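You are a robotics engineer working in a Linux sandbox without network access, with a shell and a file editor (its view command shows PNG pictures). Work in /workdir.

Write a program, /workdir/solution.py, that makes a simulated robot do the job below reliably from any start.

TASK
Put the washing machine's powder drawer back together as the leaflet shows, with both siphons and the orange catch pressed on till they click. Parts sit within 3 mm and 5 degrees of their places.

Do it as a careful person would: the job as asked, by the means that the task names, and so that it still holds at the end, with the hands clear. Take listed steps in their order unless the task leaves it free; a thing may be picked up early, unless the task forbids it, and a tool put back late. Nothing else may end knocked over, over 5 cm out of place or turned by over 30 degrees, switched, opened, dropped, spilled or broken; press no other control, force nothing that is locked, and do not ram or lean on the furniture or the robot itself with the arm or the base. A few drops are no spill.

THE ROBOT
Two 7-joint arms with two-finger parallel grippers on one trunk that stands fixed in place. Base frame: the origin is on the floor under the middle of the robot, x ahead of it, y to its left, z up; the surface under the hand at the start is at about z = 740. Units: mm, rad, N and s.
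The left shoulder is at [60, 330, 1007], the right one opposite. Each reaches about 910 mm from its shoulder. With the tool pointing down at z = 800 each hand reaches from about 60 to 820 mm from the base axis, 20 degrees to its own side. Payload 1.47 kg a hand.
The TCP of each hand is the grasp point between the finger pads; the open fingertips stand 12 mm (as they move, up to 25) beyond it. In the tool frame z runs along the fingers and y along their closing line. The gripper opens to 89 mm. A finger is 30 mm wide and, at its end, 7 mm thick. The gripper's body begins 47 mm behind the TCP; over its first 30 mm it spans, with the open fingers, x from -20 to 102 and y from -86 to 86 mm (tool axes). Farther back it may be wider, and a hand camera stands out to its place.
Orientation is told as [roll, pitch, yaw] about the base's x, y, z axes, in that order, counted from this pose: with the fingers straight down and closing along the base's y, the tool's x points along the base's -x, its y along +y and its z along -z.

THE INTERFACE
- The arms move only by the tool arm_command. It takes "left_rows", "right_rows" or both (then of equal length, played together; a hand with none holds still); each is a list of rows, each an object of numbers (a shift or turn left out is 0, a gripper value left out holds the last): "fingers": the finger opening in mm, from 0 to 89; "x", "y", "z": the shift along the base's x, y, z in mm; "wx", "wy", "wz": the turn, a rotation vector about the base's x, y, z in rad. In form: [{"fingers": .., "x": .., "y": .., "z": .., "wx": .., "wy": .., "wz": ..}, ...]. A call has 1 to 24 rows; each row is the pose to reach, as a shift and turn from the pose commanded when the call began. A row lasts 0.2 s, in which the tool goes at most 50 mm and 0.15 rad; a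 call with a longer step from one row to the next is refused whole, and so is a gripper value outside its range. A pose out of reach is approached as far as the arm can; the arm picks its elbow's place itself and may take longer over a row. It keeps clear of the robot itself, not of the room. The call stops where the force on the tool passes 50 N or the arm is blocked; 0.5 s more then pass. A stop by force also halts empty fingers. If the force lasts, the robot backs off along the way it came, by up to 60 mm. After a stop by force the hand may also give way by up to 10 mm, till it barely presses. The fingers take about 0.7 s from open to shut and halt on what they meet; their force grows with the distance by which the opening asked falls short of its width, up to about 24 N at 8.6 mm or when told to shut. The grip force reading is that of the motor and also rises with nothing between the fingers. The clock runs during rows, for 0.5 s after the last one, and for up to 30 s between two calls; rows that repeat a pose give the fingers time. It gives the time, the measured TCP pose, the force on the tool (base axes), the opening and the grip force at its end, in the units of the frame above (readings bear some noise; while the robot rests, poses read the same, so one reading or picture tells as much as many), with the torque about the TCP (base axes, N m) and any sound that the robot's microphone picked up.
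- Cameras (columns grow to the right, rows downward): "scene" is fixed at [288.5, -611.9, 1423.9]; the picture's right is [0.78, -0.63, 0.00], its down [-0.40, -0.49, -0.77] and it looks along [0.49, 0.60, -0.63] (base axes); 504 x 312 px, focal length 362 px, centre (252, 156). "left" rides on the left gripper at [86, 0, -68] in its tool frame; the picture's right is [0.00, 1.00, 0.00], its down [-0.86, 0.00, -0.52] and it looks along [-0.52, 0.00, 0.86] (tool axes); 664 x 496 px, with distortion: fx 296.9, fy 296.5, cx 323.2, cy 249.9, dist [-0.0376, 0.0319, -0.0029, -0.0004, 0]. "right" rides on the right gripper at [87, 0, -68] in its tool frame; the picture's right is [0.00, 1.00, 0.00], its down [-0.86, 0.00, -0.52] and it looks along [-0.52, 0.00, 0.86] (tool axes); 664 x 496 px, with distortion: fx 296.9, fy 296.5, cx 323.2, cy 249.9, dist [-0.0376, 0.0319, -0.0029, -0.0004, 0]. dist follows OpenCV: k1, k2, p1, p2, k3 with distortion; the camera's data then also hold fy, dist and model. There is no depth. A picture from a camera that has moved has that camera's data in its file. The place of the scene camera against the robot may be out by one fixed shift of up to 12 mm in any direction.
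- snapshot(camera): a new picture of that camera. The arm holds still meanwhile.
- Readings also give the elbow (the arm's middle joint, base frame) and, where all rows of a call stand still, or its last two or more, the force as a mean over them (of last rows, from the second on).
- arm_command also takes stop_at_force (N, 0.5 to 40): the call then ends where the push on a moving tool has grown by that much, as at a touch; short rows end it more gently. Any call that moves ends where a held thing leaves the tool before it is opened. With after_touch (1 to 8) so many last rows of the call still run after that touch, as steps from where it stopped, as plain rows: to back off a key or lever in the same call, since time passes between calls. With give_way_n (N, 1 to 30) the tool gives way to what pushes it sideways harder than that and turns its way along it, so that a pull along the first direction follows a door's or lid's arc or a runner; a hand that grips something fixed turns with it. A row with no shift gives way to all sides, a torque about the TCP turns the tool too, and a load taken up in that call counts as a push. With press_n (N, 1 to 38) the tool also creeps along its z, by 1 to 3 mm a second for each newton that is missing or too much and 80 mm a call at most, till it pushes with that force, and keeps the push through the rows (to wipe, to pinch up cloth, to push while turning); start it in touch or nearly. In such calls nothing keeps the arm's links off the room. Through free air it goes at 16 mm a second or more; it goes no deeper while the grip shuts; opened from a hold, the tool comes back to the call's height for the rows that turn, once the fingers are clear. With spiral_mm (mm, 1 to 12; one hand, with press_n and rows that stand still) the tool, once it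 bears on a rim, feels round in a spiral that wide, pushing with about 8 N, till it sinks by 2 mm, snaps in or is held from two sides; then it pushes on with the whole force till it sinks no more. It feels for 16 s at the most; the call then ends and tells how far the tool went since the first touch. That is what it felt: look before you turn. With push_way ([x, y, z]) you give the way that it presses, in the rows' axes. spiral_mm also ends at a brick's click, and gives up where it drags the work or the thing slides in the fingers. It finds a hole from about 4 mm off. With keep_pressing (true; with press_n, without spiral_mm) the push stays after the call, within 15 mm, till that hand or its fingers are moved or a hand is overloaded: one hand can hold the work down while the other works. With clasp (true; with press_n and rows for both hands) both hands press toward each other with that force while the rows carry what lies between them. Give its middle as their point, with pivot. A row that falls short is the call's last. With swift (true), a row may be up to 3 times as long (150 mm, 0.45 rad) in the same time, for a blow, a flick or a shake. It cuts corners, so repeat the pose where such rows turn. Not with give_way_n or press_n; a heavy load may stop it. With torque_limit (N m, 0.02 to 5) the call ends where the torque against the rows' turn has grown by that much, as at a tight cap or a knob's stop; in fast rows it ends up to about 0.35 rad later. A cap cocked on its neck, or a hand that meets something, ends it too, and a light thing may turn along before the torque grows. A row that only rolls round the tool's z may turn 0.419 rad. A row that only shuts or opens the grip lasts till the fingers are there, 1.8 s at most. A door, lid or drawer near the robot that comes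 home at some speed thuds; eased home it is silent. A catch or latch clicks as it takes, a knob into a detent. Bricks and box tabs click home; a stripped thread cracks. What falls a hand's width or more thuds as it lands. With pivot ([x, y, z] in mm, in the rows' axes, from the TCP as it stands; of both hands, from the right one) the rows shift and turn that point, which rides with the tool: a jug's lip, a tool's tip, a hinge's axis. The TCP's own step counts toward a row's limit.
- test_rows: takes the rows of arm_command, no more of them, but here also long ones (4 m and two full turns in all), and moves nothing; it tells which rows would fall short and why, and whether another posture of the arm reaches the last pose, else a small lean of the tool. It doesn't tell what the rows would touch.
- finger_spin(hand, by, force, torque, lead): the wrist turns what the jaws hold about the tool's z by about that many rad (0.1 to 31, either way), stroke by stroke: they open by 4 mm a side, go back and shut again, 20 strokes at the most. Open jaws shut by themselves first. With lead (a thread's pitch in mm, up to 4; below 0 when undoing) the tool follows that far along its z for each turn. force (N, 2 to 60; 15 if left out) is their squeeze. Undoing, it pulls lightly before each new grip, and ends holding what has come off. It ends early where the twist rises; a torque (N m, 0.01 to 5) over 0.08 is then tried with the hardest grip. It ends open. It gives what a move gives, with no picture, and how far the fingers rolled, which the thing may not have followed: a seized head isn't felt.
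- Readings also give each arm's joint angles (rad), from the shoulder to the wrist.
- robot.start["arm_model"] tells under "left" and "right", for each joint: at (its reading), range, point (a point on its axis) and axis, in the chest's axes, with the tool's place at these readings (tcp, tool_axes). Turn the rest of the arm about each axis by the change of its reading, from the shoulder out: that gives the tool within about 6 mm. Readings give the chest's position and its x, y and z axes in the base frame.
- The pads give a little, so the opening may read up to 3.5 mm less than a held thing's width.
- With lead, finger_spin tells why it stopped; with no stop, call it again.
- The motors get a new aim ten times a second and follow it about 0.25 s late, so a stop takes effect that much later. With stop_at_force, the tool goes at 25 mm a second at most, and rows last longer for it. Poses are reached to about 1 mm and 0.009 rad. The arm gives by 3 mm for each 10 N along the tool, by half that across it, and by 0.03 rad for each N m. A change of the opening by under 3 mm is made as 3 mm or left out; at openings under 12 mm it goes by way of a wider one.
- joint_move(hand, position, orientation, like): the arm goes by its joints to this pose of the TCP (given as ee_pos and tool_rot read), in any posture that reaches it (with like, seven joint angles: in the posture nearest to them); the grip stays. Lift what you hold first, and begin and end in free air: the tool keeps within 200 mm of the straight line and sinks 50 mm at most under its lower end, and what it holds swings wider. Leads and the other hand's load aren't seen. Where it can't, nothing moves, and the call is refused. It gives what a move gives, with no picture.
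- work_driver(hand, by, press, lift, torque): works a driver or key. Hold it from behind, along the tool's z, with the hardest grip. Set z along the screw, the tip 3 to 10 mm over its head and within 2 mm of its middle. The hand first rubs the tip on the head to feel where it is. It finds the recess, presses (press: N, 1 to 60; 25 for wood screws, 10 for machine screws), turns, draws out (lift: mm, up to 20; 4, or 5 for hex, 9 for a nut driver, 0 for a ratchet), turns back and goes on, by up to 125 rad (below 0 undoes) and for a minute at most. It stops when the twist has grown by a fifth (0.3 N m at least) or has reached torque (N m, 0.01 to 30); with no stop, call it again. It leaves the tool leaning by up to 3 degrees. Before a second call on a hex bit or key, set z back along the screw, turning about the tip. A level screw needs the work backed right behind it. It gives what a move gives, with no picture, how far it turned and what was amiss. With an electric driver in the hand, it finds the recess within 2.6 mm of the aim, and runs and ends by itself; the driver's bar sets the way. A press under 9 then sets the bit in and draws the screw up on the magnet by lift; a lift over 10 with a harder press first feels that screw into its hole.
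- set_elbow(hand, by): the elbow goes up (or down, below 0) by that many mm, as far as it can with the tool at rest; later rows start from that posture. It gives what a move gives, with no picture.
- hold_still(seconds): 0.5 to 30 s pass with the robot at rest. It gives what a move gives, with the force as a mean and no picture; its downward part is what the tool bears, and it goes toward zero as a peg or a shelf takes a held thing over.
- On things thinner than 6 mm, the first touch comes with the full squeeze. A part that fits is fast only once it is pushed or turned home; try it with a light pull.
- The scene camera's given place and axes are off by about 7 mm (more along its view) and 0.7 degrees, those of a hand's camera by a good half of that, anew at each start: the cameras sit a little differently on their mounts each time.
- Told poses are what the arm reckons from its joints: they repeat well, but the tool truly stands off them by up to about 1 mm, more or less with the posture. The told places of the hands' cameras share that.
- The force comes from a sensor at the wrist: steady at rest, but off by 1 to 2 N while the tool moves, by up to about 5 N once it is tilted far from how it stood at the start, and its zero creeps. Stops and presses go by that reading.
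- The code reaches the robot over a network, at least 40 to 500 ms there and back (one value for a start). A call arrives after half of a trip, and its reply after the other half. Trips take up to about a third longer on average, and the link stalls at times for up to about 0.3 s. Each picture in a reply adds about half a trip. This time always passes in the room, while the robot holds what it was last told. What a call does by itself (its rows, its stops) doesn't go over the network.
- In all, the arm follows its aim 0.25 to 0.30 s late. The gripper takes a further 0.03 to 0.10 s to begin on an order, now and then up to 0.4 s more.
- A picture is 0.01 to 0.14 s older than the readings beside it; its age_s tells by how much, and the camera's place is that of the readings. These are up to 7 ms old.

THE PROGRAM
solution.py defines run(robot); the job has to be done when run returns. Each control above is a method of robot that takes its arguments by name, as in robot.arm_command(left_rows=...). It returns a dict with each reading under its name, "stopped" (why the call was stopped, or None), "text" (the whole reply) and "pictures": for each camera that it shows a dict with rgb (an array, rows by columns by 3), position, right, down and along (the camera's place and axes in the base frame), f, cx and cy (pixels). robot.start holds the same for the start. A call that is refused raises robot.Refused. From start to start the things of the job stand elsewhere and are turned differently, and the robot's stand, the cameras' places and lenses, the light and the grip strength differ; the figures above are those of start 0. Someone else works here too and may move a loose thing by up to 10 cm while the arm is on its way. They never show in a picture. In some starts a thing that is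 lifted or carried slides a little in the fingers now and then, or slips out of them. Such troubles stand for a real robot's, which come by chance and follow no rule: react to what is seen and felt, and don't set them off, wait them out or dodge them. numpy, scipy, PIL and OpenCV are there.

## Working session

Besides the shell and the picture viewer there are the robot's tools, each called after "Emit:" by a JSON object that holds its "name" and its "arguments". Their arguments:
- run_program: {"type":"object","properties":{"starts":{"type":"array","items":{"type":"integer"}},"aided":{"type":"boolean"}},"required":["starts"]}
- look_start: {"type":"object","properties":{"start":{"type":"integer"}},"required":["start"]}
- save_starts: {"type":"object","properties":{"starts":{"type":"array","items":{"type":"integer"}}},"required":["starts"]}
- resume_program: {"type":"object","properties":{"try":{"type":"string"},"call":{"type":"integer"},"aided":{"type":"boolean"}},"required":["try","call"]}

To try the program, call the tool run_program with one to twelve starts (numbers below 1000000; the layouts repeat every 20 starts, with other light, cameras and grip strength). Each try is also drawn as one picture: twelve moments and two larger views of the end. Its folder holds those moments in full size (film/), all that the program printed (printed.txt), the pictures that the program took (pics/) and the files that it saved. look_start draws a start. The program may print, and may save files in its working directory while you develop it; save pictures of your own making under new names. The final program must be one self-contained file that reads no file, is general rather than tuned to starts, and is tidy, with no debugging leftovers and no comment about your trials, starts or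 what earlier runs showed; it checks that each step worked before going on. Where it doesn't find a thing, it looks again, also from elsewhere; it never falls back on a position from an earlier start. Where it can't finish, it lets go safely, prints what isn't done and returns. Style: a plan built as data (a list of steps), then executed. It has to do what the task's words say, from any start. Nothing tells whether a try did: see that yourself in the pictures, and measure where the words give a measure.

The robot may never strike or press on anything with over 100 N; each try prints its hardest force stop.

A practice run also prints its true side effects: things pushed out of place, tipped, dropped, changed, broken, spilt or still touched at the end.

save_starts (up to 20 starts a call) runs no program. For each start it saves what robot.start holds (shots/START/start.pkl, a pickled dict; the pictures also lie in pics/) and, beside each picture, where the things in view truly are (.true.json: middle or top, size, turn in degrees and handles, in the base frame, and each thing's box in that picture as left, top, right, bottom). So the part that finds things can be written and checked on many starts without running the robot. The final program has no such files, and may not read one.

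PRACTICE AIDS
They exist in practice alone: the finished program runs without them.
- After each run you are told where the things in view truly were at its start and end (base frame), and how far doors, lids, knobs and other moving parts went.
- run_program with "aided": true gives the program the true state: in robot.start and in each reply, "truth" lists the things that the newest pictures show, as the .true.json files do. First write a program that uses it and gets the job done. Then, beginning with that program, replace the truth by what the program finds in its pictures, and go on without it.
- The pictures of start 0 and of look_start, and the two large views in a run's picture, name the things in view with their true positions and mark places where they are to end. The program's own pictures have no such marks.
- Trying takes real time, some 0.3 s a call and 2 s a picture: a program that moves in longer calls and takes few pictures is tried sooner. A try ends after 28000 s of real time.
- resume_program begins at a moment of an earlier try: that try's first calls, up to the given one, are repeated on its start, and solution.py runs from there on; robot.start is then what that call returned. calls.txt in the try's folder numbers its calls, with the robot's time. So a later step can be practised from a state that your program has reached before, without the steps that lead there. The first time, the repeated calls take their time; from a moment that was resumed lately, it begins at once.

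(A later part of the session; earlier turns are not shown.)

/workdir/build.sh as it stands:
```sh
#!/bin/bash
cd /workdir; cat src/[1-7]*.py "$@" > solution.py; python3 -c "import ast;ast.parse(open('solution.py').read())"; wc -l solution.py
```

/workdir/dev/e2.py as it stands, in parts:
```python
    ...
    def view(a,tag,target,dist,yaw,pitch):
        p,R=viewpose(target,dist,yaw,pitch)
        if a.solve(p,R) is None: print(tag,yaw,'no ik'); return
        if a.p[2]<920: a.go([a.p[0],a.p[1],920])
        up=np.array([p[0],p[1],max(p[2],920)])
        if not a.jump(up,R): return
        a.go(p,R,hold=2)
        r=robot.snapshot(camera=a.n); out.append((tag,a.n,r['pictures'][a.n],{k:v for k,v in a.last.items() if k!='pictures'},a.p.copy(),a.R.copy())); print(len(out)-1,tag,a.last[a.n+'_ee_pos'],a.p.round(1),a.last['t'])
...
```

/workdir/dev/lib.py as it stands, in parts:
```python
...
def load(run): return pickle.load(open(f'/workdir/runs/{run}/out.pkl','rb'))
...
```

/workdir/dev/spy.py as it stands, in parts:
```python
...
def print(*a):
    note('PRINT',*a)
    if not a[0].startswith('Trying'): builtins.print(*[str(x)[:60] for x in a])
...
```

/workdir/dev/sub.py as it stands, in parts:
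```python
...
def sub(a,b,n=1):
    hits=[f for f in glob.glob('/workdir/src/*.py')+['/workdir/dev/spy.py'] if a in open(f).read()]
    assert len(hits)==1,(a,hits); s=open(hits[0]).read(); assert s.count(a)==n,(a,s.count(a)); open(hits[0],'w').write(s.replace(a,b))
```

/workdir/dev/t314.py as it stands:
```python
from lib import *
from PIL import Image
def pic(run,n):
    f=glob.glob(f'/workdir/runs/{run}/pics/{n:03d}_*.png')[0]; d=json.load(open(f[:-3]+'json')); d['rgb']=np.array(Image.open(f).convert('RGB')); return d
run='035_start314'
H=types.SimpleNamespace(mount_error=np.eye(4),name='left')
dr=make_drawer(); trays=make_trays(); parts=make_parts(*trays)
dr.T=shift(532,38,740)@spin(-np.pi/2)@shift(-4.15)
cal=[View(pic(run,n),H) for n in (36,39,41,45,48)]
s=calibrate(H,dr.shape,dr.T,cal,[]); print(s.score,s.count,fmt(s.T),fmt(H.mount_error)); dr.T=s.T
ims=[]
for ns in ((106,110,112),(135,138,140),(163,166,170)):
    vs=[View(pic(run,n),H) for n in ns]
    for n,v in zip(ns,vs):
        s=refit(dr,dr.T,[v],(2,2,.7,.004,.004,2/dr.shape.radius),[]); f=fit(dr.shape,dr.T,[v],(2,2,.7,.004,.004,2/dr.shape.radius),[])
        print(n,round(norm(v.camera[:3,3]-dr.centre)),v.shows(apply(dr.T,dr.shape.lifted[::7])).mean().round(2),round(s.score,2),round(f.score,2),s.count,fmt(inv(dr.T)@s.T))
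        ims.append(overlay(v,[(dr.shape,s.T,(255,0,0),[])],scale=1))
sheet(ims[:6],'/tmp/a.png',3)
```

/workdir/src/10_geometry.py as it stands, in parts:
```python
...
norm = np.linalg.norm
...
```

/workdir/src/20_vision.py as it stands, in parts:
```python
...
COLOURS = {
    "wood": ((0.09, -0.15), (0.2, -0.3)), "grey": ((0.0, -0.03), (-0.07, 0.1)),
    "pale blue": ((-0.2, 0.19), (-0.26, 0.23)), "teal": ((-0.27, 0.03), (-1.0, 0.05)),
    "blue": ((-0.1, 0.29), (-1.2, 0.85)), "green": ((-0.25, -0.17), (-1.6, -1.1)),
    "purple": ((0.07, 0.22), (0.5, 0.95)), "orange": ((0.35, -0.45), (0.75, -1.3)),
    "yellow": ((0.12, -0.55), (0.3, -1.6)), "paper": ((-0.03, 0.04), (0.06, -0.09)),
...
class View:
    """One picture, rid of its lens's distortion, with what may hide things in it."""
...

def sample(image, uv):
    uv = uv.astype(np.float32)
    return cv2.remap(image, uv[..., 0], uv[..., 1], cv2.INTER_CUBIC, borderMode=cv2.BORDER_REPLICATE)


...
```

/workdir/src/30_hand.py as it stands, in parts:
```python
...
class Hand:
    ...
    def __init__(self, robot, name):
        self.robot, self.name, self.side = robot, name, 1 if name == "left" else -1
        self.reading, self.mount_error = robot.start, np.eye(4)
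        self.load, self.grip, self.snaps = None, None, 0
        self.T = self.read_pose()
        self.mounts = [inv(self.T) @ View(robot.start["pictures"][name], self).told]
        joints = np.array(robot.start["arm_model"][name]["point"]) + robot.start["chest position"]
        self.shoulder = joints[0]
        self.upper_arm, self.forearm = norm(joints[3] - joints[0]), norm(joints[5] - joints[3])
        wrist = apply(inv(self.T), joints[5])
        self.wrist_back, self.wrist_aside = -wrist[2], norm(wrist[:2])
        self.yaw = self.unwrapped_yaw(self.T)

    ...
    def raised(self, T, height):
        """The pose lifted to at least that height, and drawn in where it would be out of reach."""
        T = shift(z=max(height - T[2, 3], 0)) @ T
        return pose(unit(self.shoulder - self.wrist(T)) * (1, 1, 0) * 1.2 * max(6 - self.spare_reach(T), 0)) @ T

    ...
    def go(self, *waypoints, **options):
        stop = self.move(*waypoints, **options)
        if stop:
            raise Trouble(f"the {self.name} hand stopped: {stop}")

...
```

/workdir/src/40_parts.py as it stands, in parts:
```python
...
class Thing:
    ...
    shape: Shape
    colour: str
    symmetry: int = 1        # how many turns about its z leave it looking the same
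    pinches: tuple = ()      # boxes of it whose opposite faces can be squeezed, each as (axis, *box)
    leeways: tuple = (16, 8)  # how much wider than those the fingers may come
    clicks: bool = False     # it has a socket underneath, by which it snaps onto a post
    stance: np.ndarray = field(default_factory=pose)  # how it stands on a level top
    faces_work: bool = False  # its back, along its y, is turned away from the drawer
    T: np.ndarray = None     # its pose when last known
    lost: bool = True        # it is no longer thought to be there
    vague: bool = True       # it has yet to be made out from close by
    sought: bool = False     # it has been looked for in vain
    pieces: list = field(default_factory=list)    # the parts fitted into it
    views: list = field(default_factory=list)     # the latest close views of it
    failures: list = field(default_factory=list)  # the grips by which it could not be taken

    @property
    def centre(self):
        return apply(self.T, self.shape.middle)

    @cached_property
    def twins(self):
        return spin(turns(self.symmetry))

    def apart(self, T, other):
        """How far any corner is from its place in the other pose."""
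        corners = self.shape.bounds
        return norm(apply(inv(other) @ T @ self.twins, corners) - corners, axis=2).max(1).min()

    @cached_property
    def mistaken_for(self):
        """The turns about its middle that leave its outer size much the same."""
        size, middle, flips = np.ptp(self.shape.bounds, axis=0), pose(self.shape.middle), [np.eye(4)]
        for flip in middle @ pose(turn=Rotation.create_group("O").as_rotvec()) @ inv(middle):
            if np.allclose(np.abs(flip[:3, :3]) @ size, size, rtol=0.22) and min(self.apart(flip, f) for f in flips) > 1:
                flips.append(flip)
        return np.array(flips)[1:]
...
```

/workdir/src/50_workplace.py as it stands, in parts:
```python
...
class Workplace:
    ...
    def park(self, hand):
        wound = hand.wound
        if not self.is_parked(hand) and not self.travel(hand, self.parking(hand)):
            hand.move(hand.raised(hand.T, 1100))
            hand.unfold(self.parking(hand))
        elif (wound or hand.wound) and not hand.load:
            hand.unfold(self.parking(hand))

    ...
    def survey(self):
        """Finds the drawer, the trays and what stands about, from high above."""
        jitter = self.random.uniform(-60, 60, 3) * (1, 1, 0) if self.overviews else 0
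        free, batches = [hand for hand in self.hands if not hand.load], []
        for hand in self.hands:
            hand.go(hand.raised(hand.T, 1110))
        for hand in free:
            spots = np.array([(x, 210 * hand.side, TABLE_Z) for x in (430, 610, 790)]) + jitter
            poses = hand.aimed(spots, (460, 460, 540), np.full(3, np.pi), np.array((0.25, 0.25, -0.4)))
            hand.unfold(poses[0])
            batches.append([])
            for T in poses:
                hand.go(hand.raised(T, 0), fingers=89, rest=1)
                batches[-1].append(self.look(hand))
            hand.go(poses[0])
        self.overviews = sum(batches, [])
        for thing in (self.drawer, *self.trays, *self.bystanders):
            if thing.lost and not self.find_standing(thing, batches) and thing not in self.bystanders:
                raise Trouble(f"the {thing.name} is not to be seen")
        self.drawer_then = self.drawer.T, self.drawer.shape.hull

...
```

View /tmp/a.png

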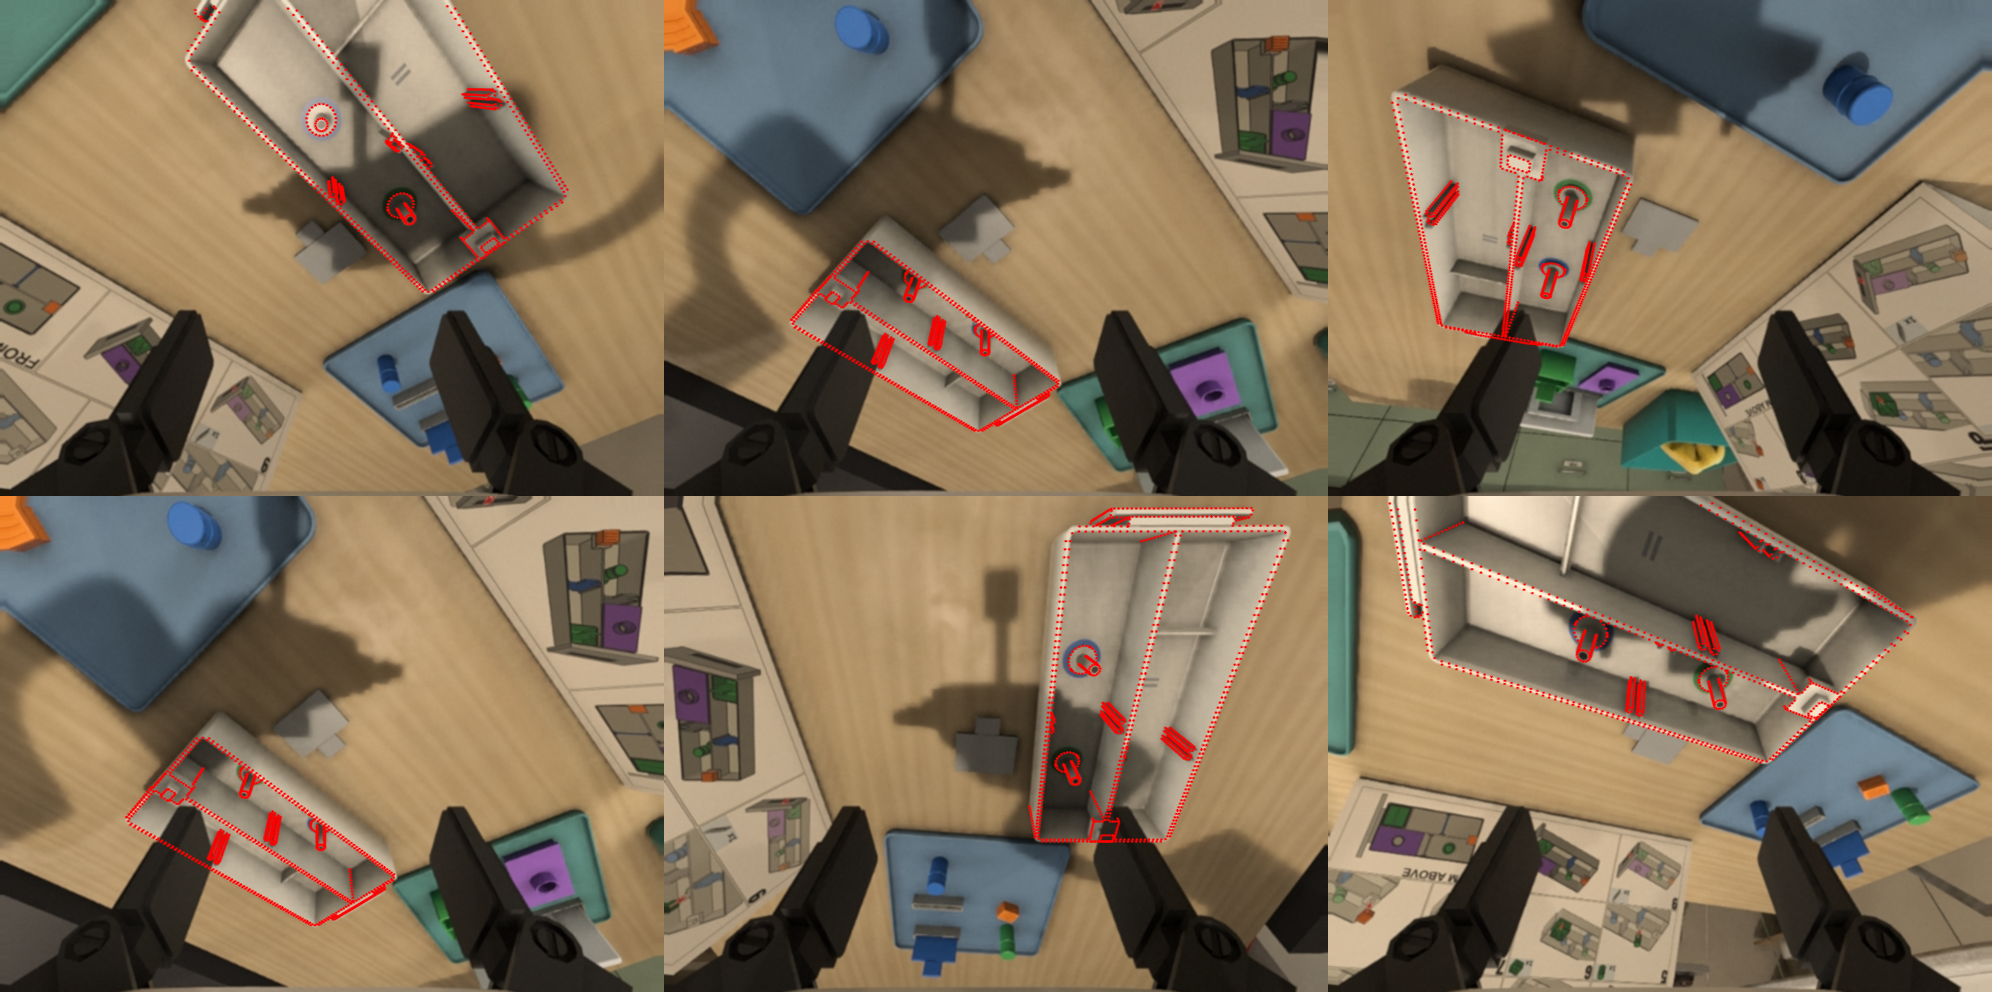

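```bash
cd /workdir/dev && cat > tint.py <<'E'
from lib import *
from PIL import Image
import os
def chroma_of(f):
    im=cv2.GaussianBlur(np.array(Image.open(f).convert('RGB')).astype(np.float32),(0,0),.6); L=np.log(im+4); return L[...,::2]-L[...,1:2],im
runs=sorted(glob.glob('/workdir/runs/035_*'))+sorted(glob.glob('/workdir/runs/0[23]*_start[12]0*'))
seen=set()
for r in runs:
    st=r.split('start')[1]
    if st in seen: continue
    out=[]
    for h in ('left','right'):
        fs=sorted(glob.glob(f'{r}/pics/*_{h}.png'))
        if len(fs)<20: continue
        seen.add(st); ms=[]; modes=[]
        for f in fs[::max(1,len(fs)//14)]:
            c,im=chroma_of(f); w=(np.abs(c-(0.14,-0.22))<0.11).all(2)&(im[...,1]>90)
            ms.append(np.median(c[w],0) if w.mean()>.03 else (np.nan,np.nan))
        c,im=chroma_of(fs[1]); b=im[...,1]>90
        Hh,xe,ye=np.histogram2d(c[b][:,0],c[b][:,1],(60,80),((-.1,.5),(-.7,.1))); i,j=np.unravel_index(cv2.GaussianBlur(Hh,(0,0),1.5).argmax(),Hh.shape)
        ms=np.array(ms); out.append(f"{h[0]} mode {xe[i]+.005:.2f} {ye[j]+.005:.2f} est r {np.nanmin(ms[:,0]):.2f}..{np.nanmax(ms[:,0]):.2f} b {np.nanmin(ms[:,1]):.2f}..{np.nanmax(ms[:,1]):.2f}")
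    if out: print(st,' | '.join(out))
E
python3 tint.py 2>/dev/null; ls /workdir/shots | wc -l
```

```text
310 l mode 0.19 -0.30 est r 0.12..0.19 b -0.31..-0.19 | r mode 0.14 -0.28 est r 0.14..0.14 b -0.27..-0.26
311 l mode 0.17 -0.27 est r 0.16..0.17 b -0.27..-0.24 | r mode 0.12 -0.24 est r 0.12..0.13 b -0.24..-0.22
312 l mode 0.12 -0.27 est r 0.12..0.13 b -0.27..-0.25 | r mode 0.11 -0.24 est r 0.10..0.11 b -0.25..-0.22
313 l mode 0.15 -0.27 est r 0.13..0.16 b -0.28..-0.20 | r mode 0.19 -0.33 est r 0.09..0.18 b -0.31..-0.16
314 l mode 0.19 -0.34 est r 0.11..0.18 b -0.31..-0.18 | r mode 0.15 -0.34 est r 0.07..0.14 b -0.31..-0.18
315 l mode 0.11 -0.21 est r 0.11..0.13 b -0.23..-0.19 | r mode 0.17 -0.27 est r 0.14..0.17 b -0.27..-0.21
316 l mode 0.11 -0.24 est r 0.11..0.12 b -0.26..-0.24 | r mode 0.14 -0.29 est r 0.12..0.14 b -0.29..-0.23
317 l mode 0.18 -0.27 est r 0.16..0.17 b -0.26..-0.21 | r mode 0.11 -0.23 est r 0.11..0.12 b -0.23..-0.22
318 l mode 0.15 -0.23 est r 0.14..0.16 b -0.24..-0.21 | r mode 0.11 -0.21 est r 0.10..0.11 b -0.20..-0.18
319 l mode 0.14 -0.21 est r 0.14..0.16 b -0.22..-0.20 | r mode 0.12 -0.21 est r 0.11..0.12 b -0.21..-0.19
109 l mode 0.12 -0.19 est r 0.12..0.13 b -0.20..-0.17 | r mode 0.14 -0.20 est r 0.13..0.13 b -0.19..-0.18
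200 l mode 0.17 -0.27 est r 0.15..0.16 b -0.27..-0.26 | r mode 0.20 -0.29 est r 0.19..0.21 b -0.28..-0.24
201 l mode 0.14 -0.24 est r 0.12..0.14 b -0.25..-0.20 | r mode 0.15 -0.24 est r 0.14..0.16 b -0.26..-0.23
202 l mode 0.17 -0.30 est r 0.08..0.17 b -0.31..-0.14 | r mode 0.18 -0.33 est r 0.09..0.17 b -0.32..-0.16
203 l mode 0.08 -0.21 est r 0.08..0.09 b -0.22..-0.20 | r mode 0.11 -0.20 est r 0.09..0.10 b -0.20..-0.17
204 l mode 0.11 -0.23 est r 0.11..0.11 b -0.22..-0.21 | r mode 0.14 -0.24 est r 0.14..0.14 b -0.24..-0.23
205 l mode 0.15 -0.28 est r 0.13..0.15 b -0.27..-0.22 | r mode 0.12 -0.24 est r 0.10..0.13 b -0.25..-0.20
206 l mode 0.14 -0.30 est r 0.12..0.15 b -0.30..-0.22 | r mode 0.15 -0.32 est r 0.09..0.15 b -0.31..-0.21
207 l mode 0.17 -0.26 est r 0.16..0.17 b -0.25..-0.24 | r mode 0.15 -0.24 est r 0.14..0.15 b -0.25..-0.23
208 l mode 0.08 -0.11 est r 0.07..0.15 b -0.26..-0.13 | r mode 0.12 -0.24 est r 0.12..0.13 b -0.24..-0.20
209 l mode 0.18 -0.24 est r 0.17..0.17 b -0.25..-0.23 | r mode 0.14 -0.23 est r 0.13..0.14 b -0.23..-0.19
20
```

```bash
cd /workdir/dev && cat > tint2.py <<'E'
from lib import *
from PIL import Image
from scipy.ndimage import maximum_filter
def chroma_of(f):
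    im=cv2.GaussianBlur(np.array(Image.open(f).convert('RGB')).astype(np.float32),(0,0),.6); L=np.log(im+4); return L[...,::2]-L[...,1:2],im
runs=sorted(glob.glob('/workdir/runs/0[1-3]*_start*'),reverse=True)
seen=set(); rows=[]
for r in runs:
    st=r.split('start')[1]
    if st in seen: continue
    out=[]
    for h in ('left','right'):
        fs=sorted(glob.glob(f'{r}/pics/*_{h}.png'))
        if len(fs)<12 or not fs[1].split('/')[-1].startswith('0') : continue
        zs=[json.load(open(f[:-3]+'json'))['position'][2] for f in fs[1:4]]
        if min(zs)<1150: continue
        seen.add(st)
        P=np.vstack([c[im[...,1]>90] for c,im in map(chroma_of,fs[1:4])])
        Hh,xe,ye=np.histogram2d(*P.T,(50,70),((-.1,.4),(-.6,.1))); Hh=cv2.GaussianBlur(Hh,(0,0),2)
        pk=np.argwhere((Hh==maximum_filter(Hh,5))&(Hh>.12*Hh.max())); pk=sorted(pk,key=lambda p:-Hh[tuple(p)])
        best=np.array([xe[pk[0][0]]+.005,ye[pk[0][1]]+.005]); ms=[]
        for f in fs[::max(1,len(fs)//10)]:
            c,im=chroma_of(f); w=(np.abs(c-best)<0.06).all(2)&(im[...,1]>90)
            if w.mean()>.03: ms.append(np.median(c[w],0)-best)
        ms=np.array(ms)
        out.append(h[0]+' '+' '.join(f"({xe[i]+.005:.2f},{ye[j]+.005:.2f}){Hh[i,j]/Hh.max():.1f}" for i,j in pk[:2])+f" d {ms[:,1].min():.2f}..{ms[:,1].max():.2f}")
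    if out: print(st,' | '.join(out))
E
python3 tint2.py 2>/dev/null
```

```text
319 l (0.14,-0.20)1.0 (0.07,-0.05)0.4 d -0.02..0.00 | r (0.12,-0.20)1.0 (0.05,-0.05)0.4 d -0.01..0.00
318 l (0.15,-0.22)1.0 (0.07,-0.06)0.5 d -0.01..0.01 | r (0.11,-0.19)1.0 (0.02,-0.04)0.4 d -0.01..0.00
317 l (0.18,-0.26)1.0 (0.08,-0.12)0.4 d -0.00..0.01 | r (0.11,-0.22)1.0 (0.03,-0.09)0.4 d -0.01..0.01
316 l (0.11,-0.24)1.0 (0.05,-0.11)0.3 d -0.02..0.00 | r (0.14,-0.28)1.0 (0.07,-0.15)0.3 d -0.01..0.01
315 l (0.11,-0.20)1.0 (0.05,-0.09)0.3 d -0.02..0.01 | r (0.17,-0.26)1.0 (0.08,-0.13)0.3 d -0.01..0.01
314 l (0.19,-0.33)1.0 (0.11,-0.18)0.3 d -0.01..0.01 | r (0.15,-0.33)1.0 (0.08,-0.17)0.3 d -0.01..0.01
313 l (0.15,-0.26)1.0 (0.05,-0.08)0.5 d -0.01..0.02 | r (0.19,-0.32)1.0 (0.10,-0.16)0.3 d -0.00..0.02
312 l (0.12,-0.26)1.0 (0.05,-0.11)0.4 d -0.01..0.01 | r (0.11,-0.23)1.0 (0.02,-0.09)0.4 d -0.01..0.01
311 l (0.17,-0.26)1.0 (0.08,-0.08)0.2 d -0.01..0.01 | r (0.12,-0.23)1.0 (0.05,-0.09)0.2 d -0.00..0.01
310 l (0.19,-0.30)1.0 (0.10,-0.13)0.4 d -0.01..0.01 | r (0.14,-0.26)1.0 (0.07,-0.12)0.2 d -0.01..0.00
268 l (0.11,-0.22)1.0 (0.03,-0.07)0.5 d 0.00..0.02 | r (0.11,-0.22)1.0 (0.03,-0.07)0.4 d -0.01..0.01
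248 l (0.20,-0.28)1.0 (0.12,-0.13)0.5 d -0.00..0.02 | r (0.14,-0.23)1.0 (0.07,-0.09)0.4 d -0.01..0.02
235 l (0.19,-0.26)1.0 (0.11,-0.13)0.4 d -0.01..0.00 | r (0.18,-0.25)1.0 (0.08,-0.10)0.4 d -0.00..0.01
233 l (0.15,-0.25)1.0 (0.05,-0.08)0.4 d -0.01..0.01 | r (0.11,-0.23)1.0 (0.02,-0.09)0.3 d -0.00..0.01
230 l (0.14,-0.20)1.0 (0.05,-0.03)0.5 d -0.02..0.00 | r (0.14,-0.19)1.0 (0.07,-0.06)0.2 d -0.01..0.01
228 l (0.11,-0.21)1.0 (0.01,-0.05)0.5 d -0.01..0.02 | r (0.14,-0.21)1.0 (0.05,-0.08)0.4 d -0.01..0.01
209 l (0.18,-0.24)1.0 (0.08,-0.09)0.3 d -0.01..0.01 | r (0.14,-0.21)1.0 (0.05,-0.08)0.3 d -0.01..0.00
208 l (0.15,-0.26)1.0 (0.07,-0.10)0.6 d -0.01..0.01 | r (0.12,-0.23)1.0 (0.05,-0.07)0.5 d -0.00..0.02
207 l (0.17,-0.24)1.0 (0.08,-0.09)0.3 d -0.01..0.00 | r (0.15,-0.24)1.0 (0.07,-0.08)0.3 d 0.01..0.02
206 l (0.15,-0.29)1.0 (0.07,-0.13)0.4 d -0.01..0.02 | r (0.15,-0.31)1.0 (0.07,-0.15)0.5 d -0.00..0.01
205 l (0.15,-0.27)1.0 (0.07,-0.11)0.4 d 0.00..0.02 | r (0.12,-0.24)1.0 (0.03,-0.10)0.4 d -0.01..0.01
204 l (0.11,-0.21)1.0 (0.02,-0.08)0.3 d -0.01..0.01 | r (0.14,-0.23)1.0 (0.05,-0.10)0.3 d -0.01..0.01
203 l (0.08,-0.20)1.0 (0.01,-0.06)0.3 d -0.01..0.01 | r (0.11,-0.18)1.0 (0.02,-0.05)0.3 d -0.02..0.00
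202 l (0.17,-0.29)1.0 (0.08,-0.14)0.3 d -0.02..0.00 | r (0.18,-0.32)1.0 (0.10,-0.17)0.3 d -0.00..0.01
201 l (0.14,-0.23)1.0 (0.05,-0.08)0.4 d -0.01..0.01 | r (0.15,-0.24)1.0 (0.07,-0.09)0.5 d -0.00..0.01
200 l (0.17,-0.26)1.0 (0.08,-0.12)0.2 d -0.01..0.00 | r (0.20,-0.28)1.0 (0.12,-0.14)0.3 d -0.00..0.01
136 l (0.07,-0.18)1.0 (-0.02,-0.04)0.3 d -0.01..0.01 | r (0.11,-0.23)1.0 (0.05,-0.10)0.3 d -0.00..0.01
128 l (0.11,-0.20)1.0 (0.02,-0.06)0.6 d -0.01..0.02 | r (0.11,-0.20)1.0 (0.02,-0.06)0.5 d -0.01..0.01
124 l (0.14,-0.23)1.0 (0.05,-0.09)0.3 d -0.01..0.01 | r (0.21,-0.26)1.0 (0.12,-0.12)0.4 d -0.01..0.01
123 l (0.14,-0.22)1.0 (0.05,-0.07)0.3 d -0.00..0.01 | r (0.12,-0.24)1.0 (0.05,-0.10)0.3 d -0.01..0.00
122 l (0.12,-0.18)1.0 (0.02,-0.02)0.3 d 0.00..0.01 | r (0.12,-0.18)1.0 (0.05,-0.05)0.3 d -0.01..0.01
121 l (0.17,-0.27)1.0 (0.08,-0.11)0.4 d -0.00..0.02 | r (0.14,-0.26)1.0 (0.05,-0.11)0.4 d -0.01..0.00
120 l (0.14,-0.21)1.0 (0.05,-0.04)0.3 d -0.01..0.03 | r (0.14,-0.22)1.0 (0.05,-0.08)0.3 d -0.01..-0.00
127 l (0.14,-0.23)1.0 (0.05,-0.09)0.3 d -0.00..0.01 | r (0.15,-0.25)1.0 (0.08,-0.11)0.3 d -0.00..0.01
126 l (0.12,-0.25)1.0 (0.05,-0.11)0.3 d -0.01..0.01 | r (0.10,-0.25)1.0 (0.01,-0.11)0.4 d 0.00..0.01
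125 l (0.14,-0.26)1.0 (0.05,-0.11)0.5 d 0.00..0.02 | r (0.12,-0.30)1.0 (0.05,-0.16)0.4 d -0.00..0.01
119 l (0.11,-0.21)1.0 (0.05,-0.10)0.3 d -0.02..0.01 | r (0.15,-0.25)1.0 (0.11,-0.12)0.3 d -0.02..0.01
118 l (0.18,-0.26)1.0 (0.10,-0.13)0.3 d -0.01..0.00 | r (0.19,-0.28)1.0 (0.11,-0.14)0.3 d -0.01..0.01
117 l (0.11,-0.23)1.0 (0.05,-0.12)0.3 d -0.02..0.01 | r (0.14,-0.24)1.0 (0.07,-0.13)0.4 d -0.01..0.01
116 l (0.11,-0.19)1.0 (0.02,-0.04)0.4 d -0.01..0.02 | r (0.14,-0.19)1.0 (0.05,-0.04)0.4 d -0.01..0.01
115 l (0.12,-0.23)1.0 (0.02,-0.07)0.4 d -0.01..0.01 | r (0.12,-0.22)1.0 (0.03,-0.08)0.4 d -0.00..0.00
112 l (0.10,-0.21)1.0 (0.01,-0.07)0.4 d 0.00..0.01 | r (0.12,-0.23)1.0 (0.05,-0.10)0.4 d -0.01..0.00
114 l (0.19,-0.27)1.0 (0.10,-0.10)0.4 d 0.00..0.02 | r (0.11,-0.24)1.0 (0.03,-0.09)0.4 d -0.00..0.01
113 l (0.10,-0.20)1.0 (0.01,-0.05)0.5 d -0.03..0.01 | r (0.11,-0.22)1.0 (0.02,-0.06)0.4 d 0.01..0.02
111 l (0.10,-0.23)1.0 (0.03,-0.11)0.2 d -0.00..0.01 | r (0.14,-0.26)1.0 (0.07,-0.14)0.2 d -0.01..0.01
110 l (0.17,-0.23)1.0 (0.07,-0.07)0.4 d -0.01..0.02 | r (0.19,-0.24)1.0 (0.08,-0.07)0.3 d 0.00..0.02
109 l (0.12,-0.18)1.0 (0.03,-0.02)0.4 d -0.01..0.01 | r (0.14,-0.18)1.0 (0.05,-0.05)0.4 d -0.01..-0.00
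47 l (0.14,-0.25)1.0 (0.05,-0.09)0.4 d 0.00..0.01 | r (0.15,-0.27)1.0 (0.08,-0.12)0.4 d -0.01..0.01
46 l (0.17,-0.22)1.0 (0.07,-0.08)0.3 d -0.01..0.02 | r (0.18,-0.25)1.0 (0.08,-0.11)0.3 d -0.01..0.00
45 l (0.17,-0.29)1.0 (0.07,-0.13)0.5 d -0.00..0.02 | r (0.12,-0.23)1.0 (0.03,-0.08)0.4 d -0.01..0.00
43 l (0.19,-0.31)1.0 (0.11,-0.16)0.2 d -0.01..0.01 | r (0.19,-0.30)1.0 (0.11,-0.15)0.3 d -0.01..0.00
42 l (0.17,-0.26)1.0 (0.11,-0.15)0.3 d -0.02..0.01 | r (0.14,-0.25)1.0 (0.08,-0.12)0.3 d -0.01..0.01
41 l (0.11,-0.27)1.0 (0.01,-0.12)0.4 d -0.01..0.01 | r (0.19,-0.29)1.0 (0.10,-0.13)0.5 d 0.00..0.01
4 l (0.11,-0.17)1.0 (0.02,-0.02)0.5 d -0.01..0.01 | r (0.20,-0.24)1.0 (0.12,-0.10)0.4 d -0.01..0.01
28 l (0.14,-0.24)1.0 (0.07,-0.09)0.6 d -0.00..0.03 | r (0.15,-0.25)1.0 (0.07,-0.10)0.5 d -0.01..0.01
21 l (0.17,-0.22)1.0 (0.07,-0.06)0.4 d -0.00..0.01 | r (0.12,-0.20)1.0 (0.03,-0.05)0.5 d -0.00..0.01
0 l (0.15,-0.28)1.0 (0.07,-0.14)0.2 d -0.01..0.01 | r (0.14,-0.28)1.0 (0.05,-0.13)0.3 d -0.00..0.01
27 l (0.14,-0.24)1.0 (0.03,-0.07)0.4 d -0.00..0.01 | r (0.15,-0.24)1.0 (0.05,-0.09)0.3 d -0.01..0.00
```

```bash
cd /workdir/dev && python3 - <<'E'
import pickle,glob,numpy as np
L=[];R=[]
for f in glob.glob('/workdir/shots/*/start.pkl'):
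    s=pickle.load(open(f,'rb')); L.append([*s['left_ee_pos'],*s['left_tool_rot']]); R.append([*s['right_ee_pos'],*s['right_tool_rot']])
for X in (L,R): print(np.min(X,0),np.max(X,0))
E
cat ../src/60_choices.py
```

```text
[ 3.248e+02  7.220e+01  9.966e+02 -2.000e-03 -5.000e-03 -3.000e-03] [4.9080e+02 6.5610e+02 1.0922e+03 2.0000e-03 2.0000e-03 3.0000e-03]
[ 3.720e+02 -2.942e+02  9.931e+02 -2.000e-03 -2.000e-03 -4.000e-03] [ 4.5920e+02 -5.0900e+01  1.0969e+03  0.0000e+00  0.0000e+00  2.0000e-03]
# ---------------------------------------------------------------- choosing grips and where to take them

STANDOFF = 40  # how far back along the tool a hand starts to reach for a thing


@dataclass
class Way:
    """What to do with a part that is held by a grip: fit it, set it down or hand it over at a target."""
    cost: float
    grip: np.void
    action: str
    target: np.ndarray
    next_grip: np.void = None


def varied(ways):
    """A dozen of the best ways, with no more than three to much the same place."""
    chosen = []
    for way in ways[::2]:
        if len(chosen) < 12 and sum(norm((way.target - other.target)[:3, 3]) < 70 for other in chosen) < 3:
            chosen.append(way)
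    return chosen


class Planner(Workplace):
    """Chooses among the grips by reach, by room, and by how near they bring a part to its place."""

    def crowding(self, hand, tools, grips, obstacles):
        """The cost of coming to each of these poses among the obstacles; infinite where the hand doesn't fit."""
        gap = clearance(FOREARM, hand.forearm_pose(tools), obstacles) - 10
        for back, up in ((0, 0), (15, 0), (STANDOFF, 0), (STANDOFF, 35)):
            left = np.flatnonzero(gap > 0.3)
            poses = shift(z=up) @ tools[left] @ shift(z=-back)
            gap[left] = np.minimum(gap[left], for_grips(grips[left], lambda solid, k: clearance(solid, poses[k], obstacles)))
        return np.where(gap > 0.3, 30 / (1 + gap.clip(0)), np.inf)

    def picks(self, hand, thing, max_lean=0.9):
        """The grips by which a hand can take a thing from where it is."""
        tools = thing.T @ thing.grips["G"]
        clear = for_grips(thing.grips, lambda solid, k: solid.lowest(tools[k])) > TABLE_Z + 0.3
        grips = with_cost(thing.grips[clear], hand.strain(tools[clear], max_lean))
        grips = grips[shortlist(grips["cost"], 6000)]
        for failure in thing.failures:
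            grips["cost"] += 40 * (norm((grips["G"] - failure["G"]) * (25, 25, 25, 1), axis=(1, 2)) < 15)
        return with_cost(grips, self.crowding(hand, thing.T @ grips["G"], grips, self.surroundings(hand, thing)))

    def placings(self, hand, part, grips, action, targets, extra=0.0, max_lean=1.15):
        """The ways to bring a part to one of the targets, which differ in place and yaw; the best first."""
        if not len(targets):
            return []
        tools = targets[0] @ grips["G"]
        lowest = for_grips(grips, lambda solid, k: solid.lowest(tools[k])) - part.shape.lowest(targets[0])
        grips = grips[(lean_of(tools @ DOWN) < max_lean) & (lowest > 0)]
        grips = grips[shortlist(grips["cost"], 1000)]
        tools = targets @ grips["G"][:, None]
        cost = grips["cost"][:, None] + extra + hand.strain(tools, max_lean)
        i, j = shortlist(cost, 4000)
        cost = cost[i, j] + self.crowding(hand, tools[i, j], grips[i], self.surroundings(hand, part))
        return [Way(cost[k], grips[i[k]], action, targets[j[k]]) for k in cheapest(cost)[0]]

    def fittings(self, hand, part, grips):
        return self.placings(hand, part, grips, "insert", self.goal(part) @ part.twins, max_lean=0.55)

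    def spots(self, part):
        """A few free places on the table and the trays, with the cost of each."""
        spots = np.array(list(product(np.arange(360, 800, 20), np.arange(-560, 561, 20), [TABLE_Z])))
        for tray in self.trays:
            spots[tray.covers(spots), 2] = TRAY_Z
        round_about = spots[:, None] + 60 * heading(turns(6))
        spots = spots[(spots[:, 2] == TRAY_Z) | self.on_wood(round_about.reshape(-1, 3)).reshape(-1, 6).all(1)]
        edges = [apply(thing.T, thing.shape.points) for thing in (*self.things, *self.bystanders)
                 if not thing.lost and thing is not part]
        free = cKDTree(np.vstack(edges)[:, :2]).query(spots[:, :2])[0] - part.shape.radius
        cost = np.where(free > 10, (55 - free).clip(0) + 0.06 * norm(spots - part.centre, axis=1), np.inf)
        cost += 0.1 * (norm(spots - self.drawer.centre, axis=1) - 200).clip(0)
        chosen = []
        for k in cheapest(cost)[0]:
            if len(chosen) < 10 and all(norm(spots[k] - spots[other]) > 85 for other in chosen):
                chosen.append(k)
        return spots[chosen], cost[chosen]

    def restings(self, hand, part, grips, rest):
        """The ways to leave a part on a free place, in the pose that rest has over the origin but for its yaw."""
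        spots, costs = self.spots(part)
        targets = (pose(spots)[:, None] @ spin(turns(12)) @ rest).reshape(-1, 4, 4)
        return self.placings(hand, part, grips, "set_down", targets, costs.repeat(12) + self.random.uniform(60, 66, len(targets)))

    def standings(self, hand, part, grips):
        return self.restings(hand, part, grips, part.rests(0, tipped=False)) if part.stands else []

    def handovers(self, giver, part, grips):
        """The ways to pass a part to the other hand, by a grip with which that one can fit it or stand it up."""
        taker, grips = self.other(giver), grips[shortlist(grips["cost"], 1000)]
        seconds = with_cost(part.grips, 40 * lean_of(part.grips["G"] @ DOWN))
        onward = self.fittings(taker, part, seconds) + self.standings(taker, part, seconds)
        best = {way.grip["G"].tobytes(): way for way in reversed(onward)}
        seconds = np.array([way.grip for way in best.values()], GRIP)
        angle = np.arccos((grips["G"][:, :3, 2] @ seconds["G"][:, :3, 2].T).clip(-1, 1))
        cost = grips["cost"][:, None] + [way.cost for way in best.values()] + 25 * np.abs(angle - 1.6)
        i, j = shortlist(np.where((angle > 0.9) & (angle < 2.2), cost, np.inf), 20000)
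        firsts, seconds, gap = grips[i], seconds[j], np.inf
        for back in (0, 20):
            between = inv(firsts["G"]) @ seconds["G"] @ shift(z=-back)
            gap = np.minimum(gap, for_grips(firsts, lambda first, k: for_grips(
                seconds[k], lambda second, m: first.gaps(second, between[k][m]))))
        cost = np.where(gap > 4, cost[i, j] + 100 / gap.clip(1), np.inf)
        k, = shortlist(cost, 400)
        firsts, seconds, cost = firsts[k], seconds[k], cost[k]

        spots, costs = self.spots(part)
        spots, costs = np.vstack([spots, self.drawer.centre + (0, 0, 10)]), np.append(costs, 70)
        a, b = firsts["G"][:, :3, 2], seconds["G"][:, :3, 2]
        across = heading(-giver.side * np.pi / 2 + np.linspace(-0.8, 0.8, 5))
        meetings = pose(spots + (0, 0, 75 + part.shape.radius))[:, None] @ facing(np.array([0, 0, -1.0]), across)
        targets = meetings.reshape(-1, 4, 4) @ inv(facing(a + b, a - b, part.shape.middle))[:, None]
        giving, taking = targets @ firsts["G"][:, None], targets @ seconds["G"][:, None]
        cost = cost[:, None] + costs.repeat(5) + (giver.strain(giving, 1.15) + taker.strain(taking, 1.15)) / 2
        i, j = shortlist(cost, 1500)
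        obstacles = self.obstacles(part)
        cost = (cost[i, j] + self.crowding(giver, giving[i, j], firsts[i], obstacles)
                + self.crowding(taker, taking[i, j], seconds[i], obstacles))
        return [Way(cost[k] + 40, firsts[i[k]], "hand_over", targets[i[k], j[k]], seconds[i[k]]) for k in cheapest(cost)[0]]

    def ways(self, hand, part, grips):
        """The ways to go on with a part, by the most direct means that these grips allow."""
        means = self.fittings, self.standings, self.handovers
        return next(filter(None, (means(hand, part, grips) for means in means)), []) if len(grips) else []

    def first_grips(self, part):
        """Hands and grips to take a part by, the best first; at worst such as can only move it to a freer place."""
        options = []
        for hand in self.hands:
            grips = self.picks(hand, part)
            options += [(way.cost, hand, way.grip) for way in self.ways(hand, part, grips)[:60:10]]
            options += [(grip["cost"] + 1000, hand, grip) for grip in grips[:30:10]]
        return [option[1:] for option in sorted(options, key=lambda option: option[0])]

    def shoves(self, part, far):
        """Some long level moves of a part that little hinders, each as four stages in the base frame."""
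        frame = pose(part.centre) @ spin(yaw_of(self.drawer.T))
        steps = self.random.uniform(-1, 1, (2, 1000, 3)) ** 5 * [[(far, far, 0)], [(0, 0, 1.2)]]
        stages = np.array([frame @ pose(*(share * steps)) @ inv(frame) for share in np.linspace(0, 1, far // 10 + 1)])
        gaps = np.array([clearance(part.shape, shift(z=3) @ moves @ part.T, self.obstacles(part)) for moves in stages])
        ends = apply(stages[-1], np.append(part.centre[:2], TABLE_Z))
        borne = np.any([self.on_wood(ends), *(thing.covers(ends) for thing in (self.drawer, *self.trays))], 0)
        cost = (gaps[0].clip(None, 0) - gaps).clip(0).max(0) - norm(steps[0], axis=1) / far + 10 * ~borne
        return stages[::far // 30, np.argsort(cost)[:72:3]].swapaxes(0, 1)

    def loosening(self, part):
        """How many grips the best shove of a part makes room for, and that shove; a short one where that will do."""
        start, options = part.T, []
        for far in (60, 120, 210):
            for shove in self.shoves(part, far):
                part.T = shove[-1] @ start
                options.append((sum(len(self.picks(hand, part)) for hand in self.hands), shove))
            part.T = start
            best = max(options, key=lambda option: option[0])
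            if best[0] > 2:
                break
        return best

    def berth(self):
        """A pose for the drawer on bare table between the trays, its rail toward the teal one, that both hands reach."""
        blue, teal = (tray.centre for tray in self.trays)
        middle, side = (blue + teal) / 2, np.sign(teal[1] - blue[1])
        x, y = np.array(list(product(np.arange(400, 700, 10), middle[1] + np.arange(-60, 61, 10)))).T
        berths, outline = shift(x, y, TABLE_Z) @ spin(side * np.pi / 2), Solid([(-125, 146, -75, 75, 0, 70)])
        gap = np.min([solid.gaps(outline, inv(T) @ berths) for T, solid in self.obstacles(self.drawer)], 0)
        corners = apply(berths, outline.bounds * (1.1, 1.4, 0))
        cost = 0.15 * np.hypot(x - middle[0] + 100, y - middle[1]) + (45 - gap).clip(0)
        cost += 200 * (1 - self.on_wood(corners.reshape(-1, 3)).reshape(len(x), -1).mean(1))
        for hand, end in product(self.hands, (-112, 136)):
            short = 45 - hand.spare_reach(berths @ shift(end, 0, 110) @ DOWN)
            cost += short.clip(0) * (0.7 if hand.side * side * end > 0 else 0.15)
        return berths[np.argmin(np.where(gap > 6, cost, np.inf))]

    def slides(self, berth):
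        """The ways to slide the drawer toward its berth, as (hand, grip, the drawer's poses); the best first."""
        drawer, options, t = self.drawer, [], np.linspace(0, 1, 17)
        obstacles = self.obstacles(drawer)
        way, turn = (berth - drawer.T)[:3, 3] * (1, 1, 0), wrap(yaw_of(berth) - yaw_of(drawer.T))
        early, late = (2 * t).clip(0, 1), (2 * t - 1).clip(0, 1)
        picks = {hand: self.picks(hand, drawer, 0.3)[:600] for hand in self.hands}
        for share, (going, turning) in product((1, 0.5, 0), ((t, t), (early, late), (late, early))):
            poses = pose(drawer.T[:3, 3] + going[:, None] * way) @ spin(yaw_of(drawer.T) + share * turn * turning)
            gap = np.min([solid.gaps(drawer.shape.hull, inv(T) @ poses) for T, solid in obstacles], 0)
            detour = 150 * (1 - share) + 30 * (np.minimum(gap[0], 10) - gap).clip(0).max()
            for hand, grips in picks.items():
                tools = poses @ grips["G"][:, None]
                cost = grips["cost"] + hand.strain(tools).max(1) + detour
                cost[np.abs(np.diff(hand.wrist_roll(tools))).max(1) > 2] = np.inf
                cost += self.crowding(hand, tools[:, -1], grips, obstacles)
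                options += [(cost[k], hand, grips[k], poses) for k in cheapest(cost, 2)[0]]
        return [option[1:] for option in sorted(options, key=lambda option: option[0])]
```

```bash
cd /workdir/dev && cat sub.py && grep -n "\.T is\|T is not None" ../src/*.py; python3 - <<'E'
from sub import sub
sub('''    @cached_property
    def masks(self):
        """For each of COLOURS, the pixels nearest to it, with the light's tint taken from the wooden top."""
        logs = np.log(self.image + 4)
        chroma = logs[..., ::2] - logs[..., 1:2]
        wood = (np.abs(chroma - (0.14, -0.22)) < 0.11).all(2) & (self.image[..., 1] > 90)
        chroma -= (np.median(chroma[wood], 0) if wood.mean() > 0.03 else np.array([0.14, -0.22])) - (0.105, -0.17)
        distances = []
''','''    @property
    def hues(self):
        logs = np.log(self.image + 4)
        return logs[..., ::2] - logs[..., 1:2]

    @cached_property
    def masks(self):
        """For each of COLOURS, the pixels nearest to it."""
        chroma, distances = self.hues - self.hand.tint, []
''')
sub('''def sample(image, uv):
''','''def tint_of(views):
    """How the light and a camera shift all hues, told by the commonest warm one in wide views: the wooden top's."""
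    hues = np.vstack([view.hues[view.image[..., 1] > 0.7 * np.median(view.image[..., 1])] for view in views])
    counts, reds, blues = np.histogram2d(*hues.T, 50, ((-0.05, 0.45), (-0.6, -0.1)))
    red, blue = np.unravel_index(cv2.GaussianBlur(counts, (0, 0), 2).argmax(), counts.shape)
    return np.median(hues[norm(hues - (reds[red], blues[blue]), axis=1) < 0.08], 0) - np.float32([0.105, -0.17])


def sample(image, uv):
''')
sub('''        self.reading, self.mount_error = robot.start, np.eye(4)
''','''        self.reading, self.mount_error, self.tint = robot.start, np.eye(4), None
''')
sub('''        for hand in self.hands:
            hand.go(hand.raised(hand.T, 1110))
        for hand in free:
''','''        for hand in self.hands if self.drawer_then else ():
            self.park(hand)
        for hand in self.hands:
            hand.go(hand.raised(hand.T, 1110))
        for hand in sorted(free, key=lambda hand: hand.side * hand.T[1, 3]):
''')
sub('''            hand.go(poses[0])
        self.overviews''','''            hand.go(poses[0])
            hand.tint = tint_of(batches[-1])
        self.overviews''')
sub('''    T: np.ndarray = None     # its pose when last known
''','''    T: np.ndarray = field(default_factory=pose)  # its pose when last known
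''')
E
cat > tint3.py <<'E'
from lib import *
from PIL import Image
def pic(f):
    d=json.load(open(f[:-3]+'json')); d['rgb']=np.array(Image.open(f).convert('RGB')); return d
for r in sorted(glob.glob('/workdir/runs/035*'))+glob.glob('/workdir/runs/0[23]?_start20[28]')[:3]:
    out=[]
    for h in ('left','right'):
        fs=sorted(glob.glob(f'{r}/pics/*_{h}.png')); out.append(tint_of([View(pic(f),None) for f in fs[1:4]])+(.105,-.17))
    print(r[-12:],*out)
E
python3 tint3.py
sed -i "s/H=types.SimpleNamespace(mount_error=np.eye(4),name='left')/H=types.SimpleNamespace(mount_error=np.eye(4),name='left'); H.tint=tint_of([View(pic(run,n),H) for n in (6,8,11)])/" t314.py; python3 t314.py | cut -c1-50
```

```text
import glob
def sub(a,b,n=1):
    hits=[f for f in glob.glob('/workdir/src/*.py')+['/workdir/dev/spy.py'] if a in open(f).read()]
    assert len(hits)==1,(a,hits); s=open(hits[0]).read(); assert s.count(a)==n,(a,s.count(a)); open(hits[0],'w').write(s.replace(a,b))
035_start310 [ 0.19 -0.31] [ 0.14 -0.27]
035_start311 [ 0.17 -0.26] [ 0.13 -0.23]
035_start312 [ 0.13 -0.27] [ 0.1  -0.23]
035_start313 [ 0.15 -0.26] [ 0.18 -0.32]
035_start314 [ 0.19 -0.34] [ 0.15 -0.33]
035_start315 [ 0.12 -0.2 ] [ 0.16 -0.26]
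035_start316 [ 0.12 -0.25] [ 0.14 -0.28]
035_start317 [ 0.17 -0.26] [ 0.12 -0.22]
035_start318 [ 0.15 -0.23] [ 0.1  -0.19]
035_start319 [ 0.15 -0.21] [ 0.12 -0.2 ]
030_start202 [ 0.17 -0.3 ] [ 0.17 -0.32]
030_start208 [ 0.15 -0.26] [ 0.12 -0.23]
031_start208 [ 0.15 -0.26] [ 0.12 -0.23]
0.6631222040332935 4937 [528.34  47.61 740.  ] [  
106 237 0.89 0.72 0.72 852 [-0.62  0.16  0.05] [0.
110 337 1.0 0.63 0.63 983 [-0.32 -0.56 -0.19] [-0.
112 291 1.0 0.67 0.67 1025 [-0.44 -0.32 -0.39] [-0
135 338 1.0 0.66 0.66 983 [-0.25 -0.54 -0.33] [-0.
138 271 1.0 0.66 0.66 1070 [-0.33 -0.24 -0.09] [0.
140 198 0.92 0.68 0.68 941 [-0.15 -0.36 -0.33] [-0
163 251 0.86 0.72 0.72 850 [-0.72  0.02 -0.15] [0.
166 328 1.0 0.66 0.66 1014 [-0.65 -0.03 -0.23] [-0
170 198 0.92 0.69 0.69 942 [-0.12 -0.13 -0.09] [-0
```

```bash
cd /workdir && ./build.sh dev/spy.py && python3 -m py_compile solution.py
```

```text
2049 solution.py
```

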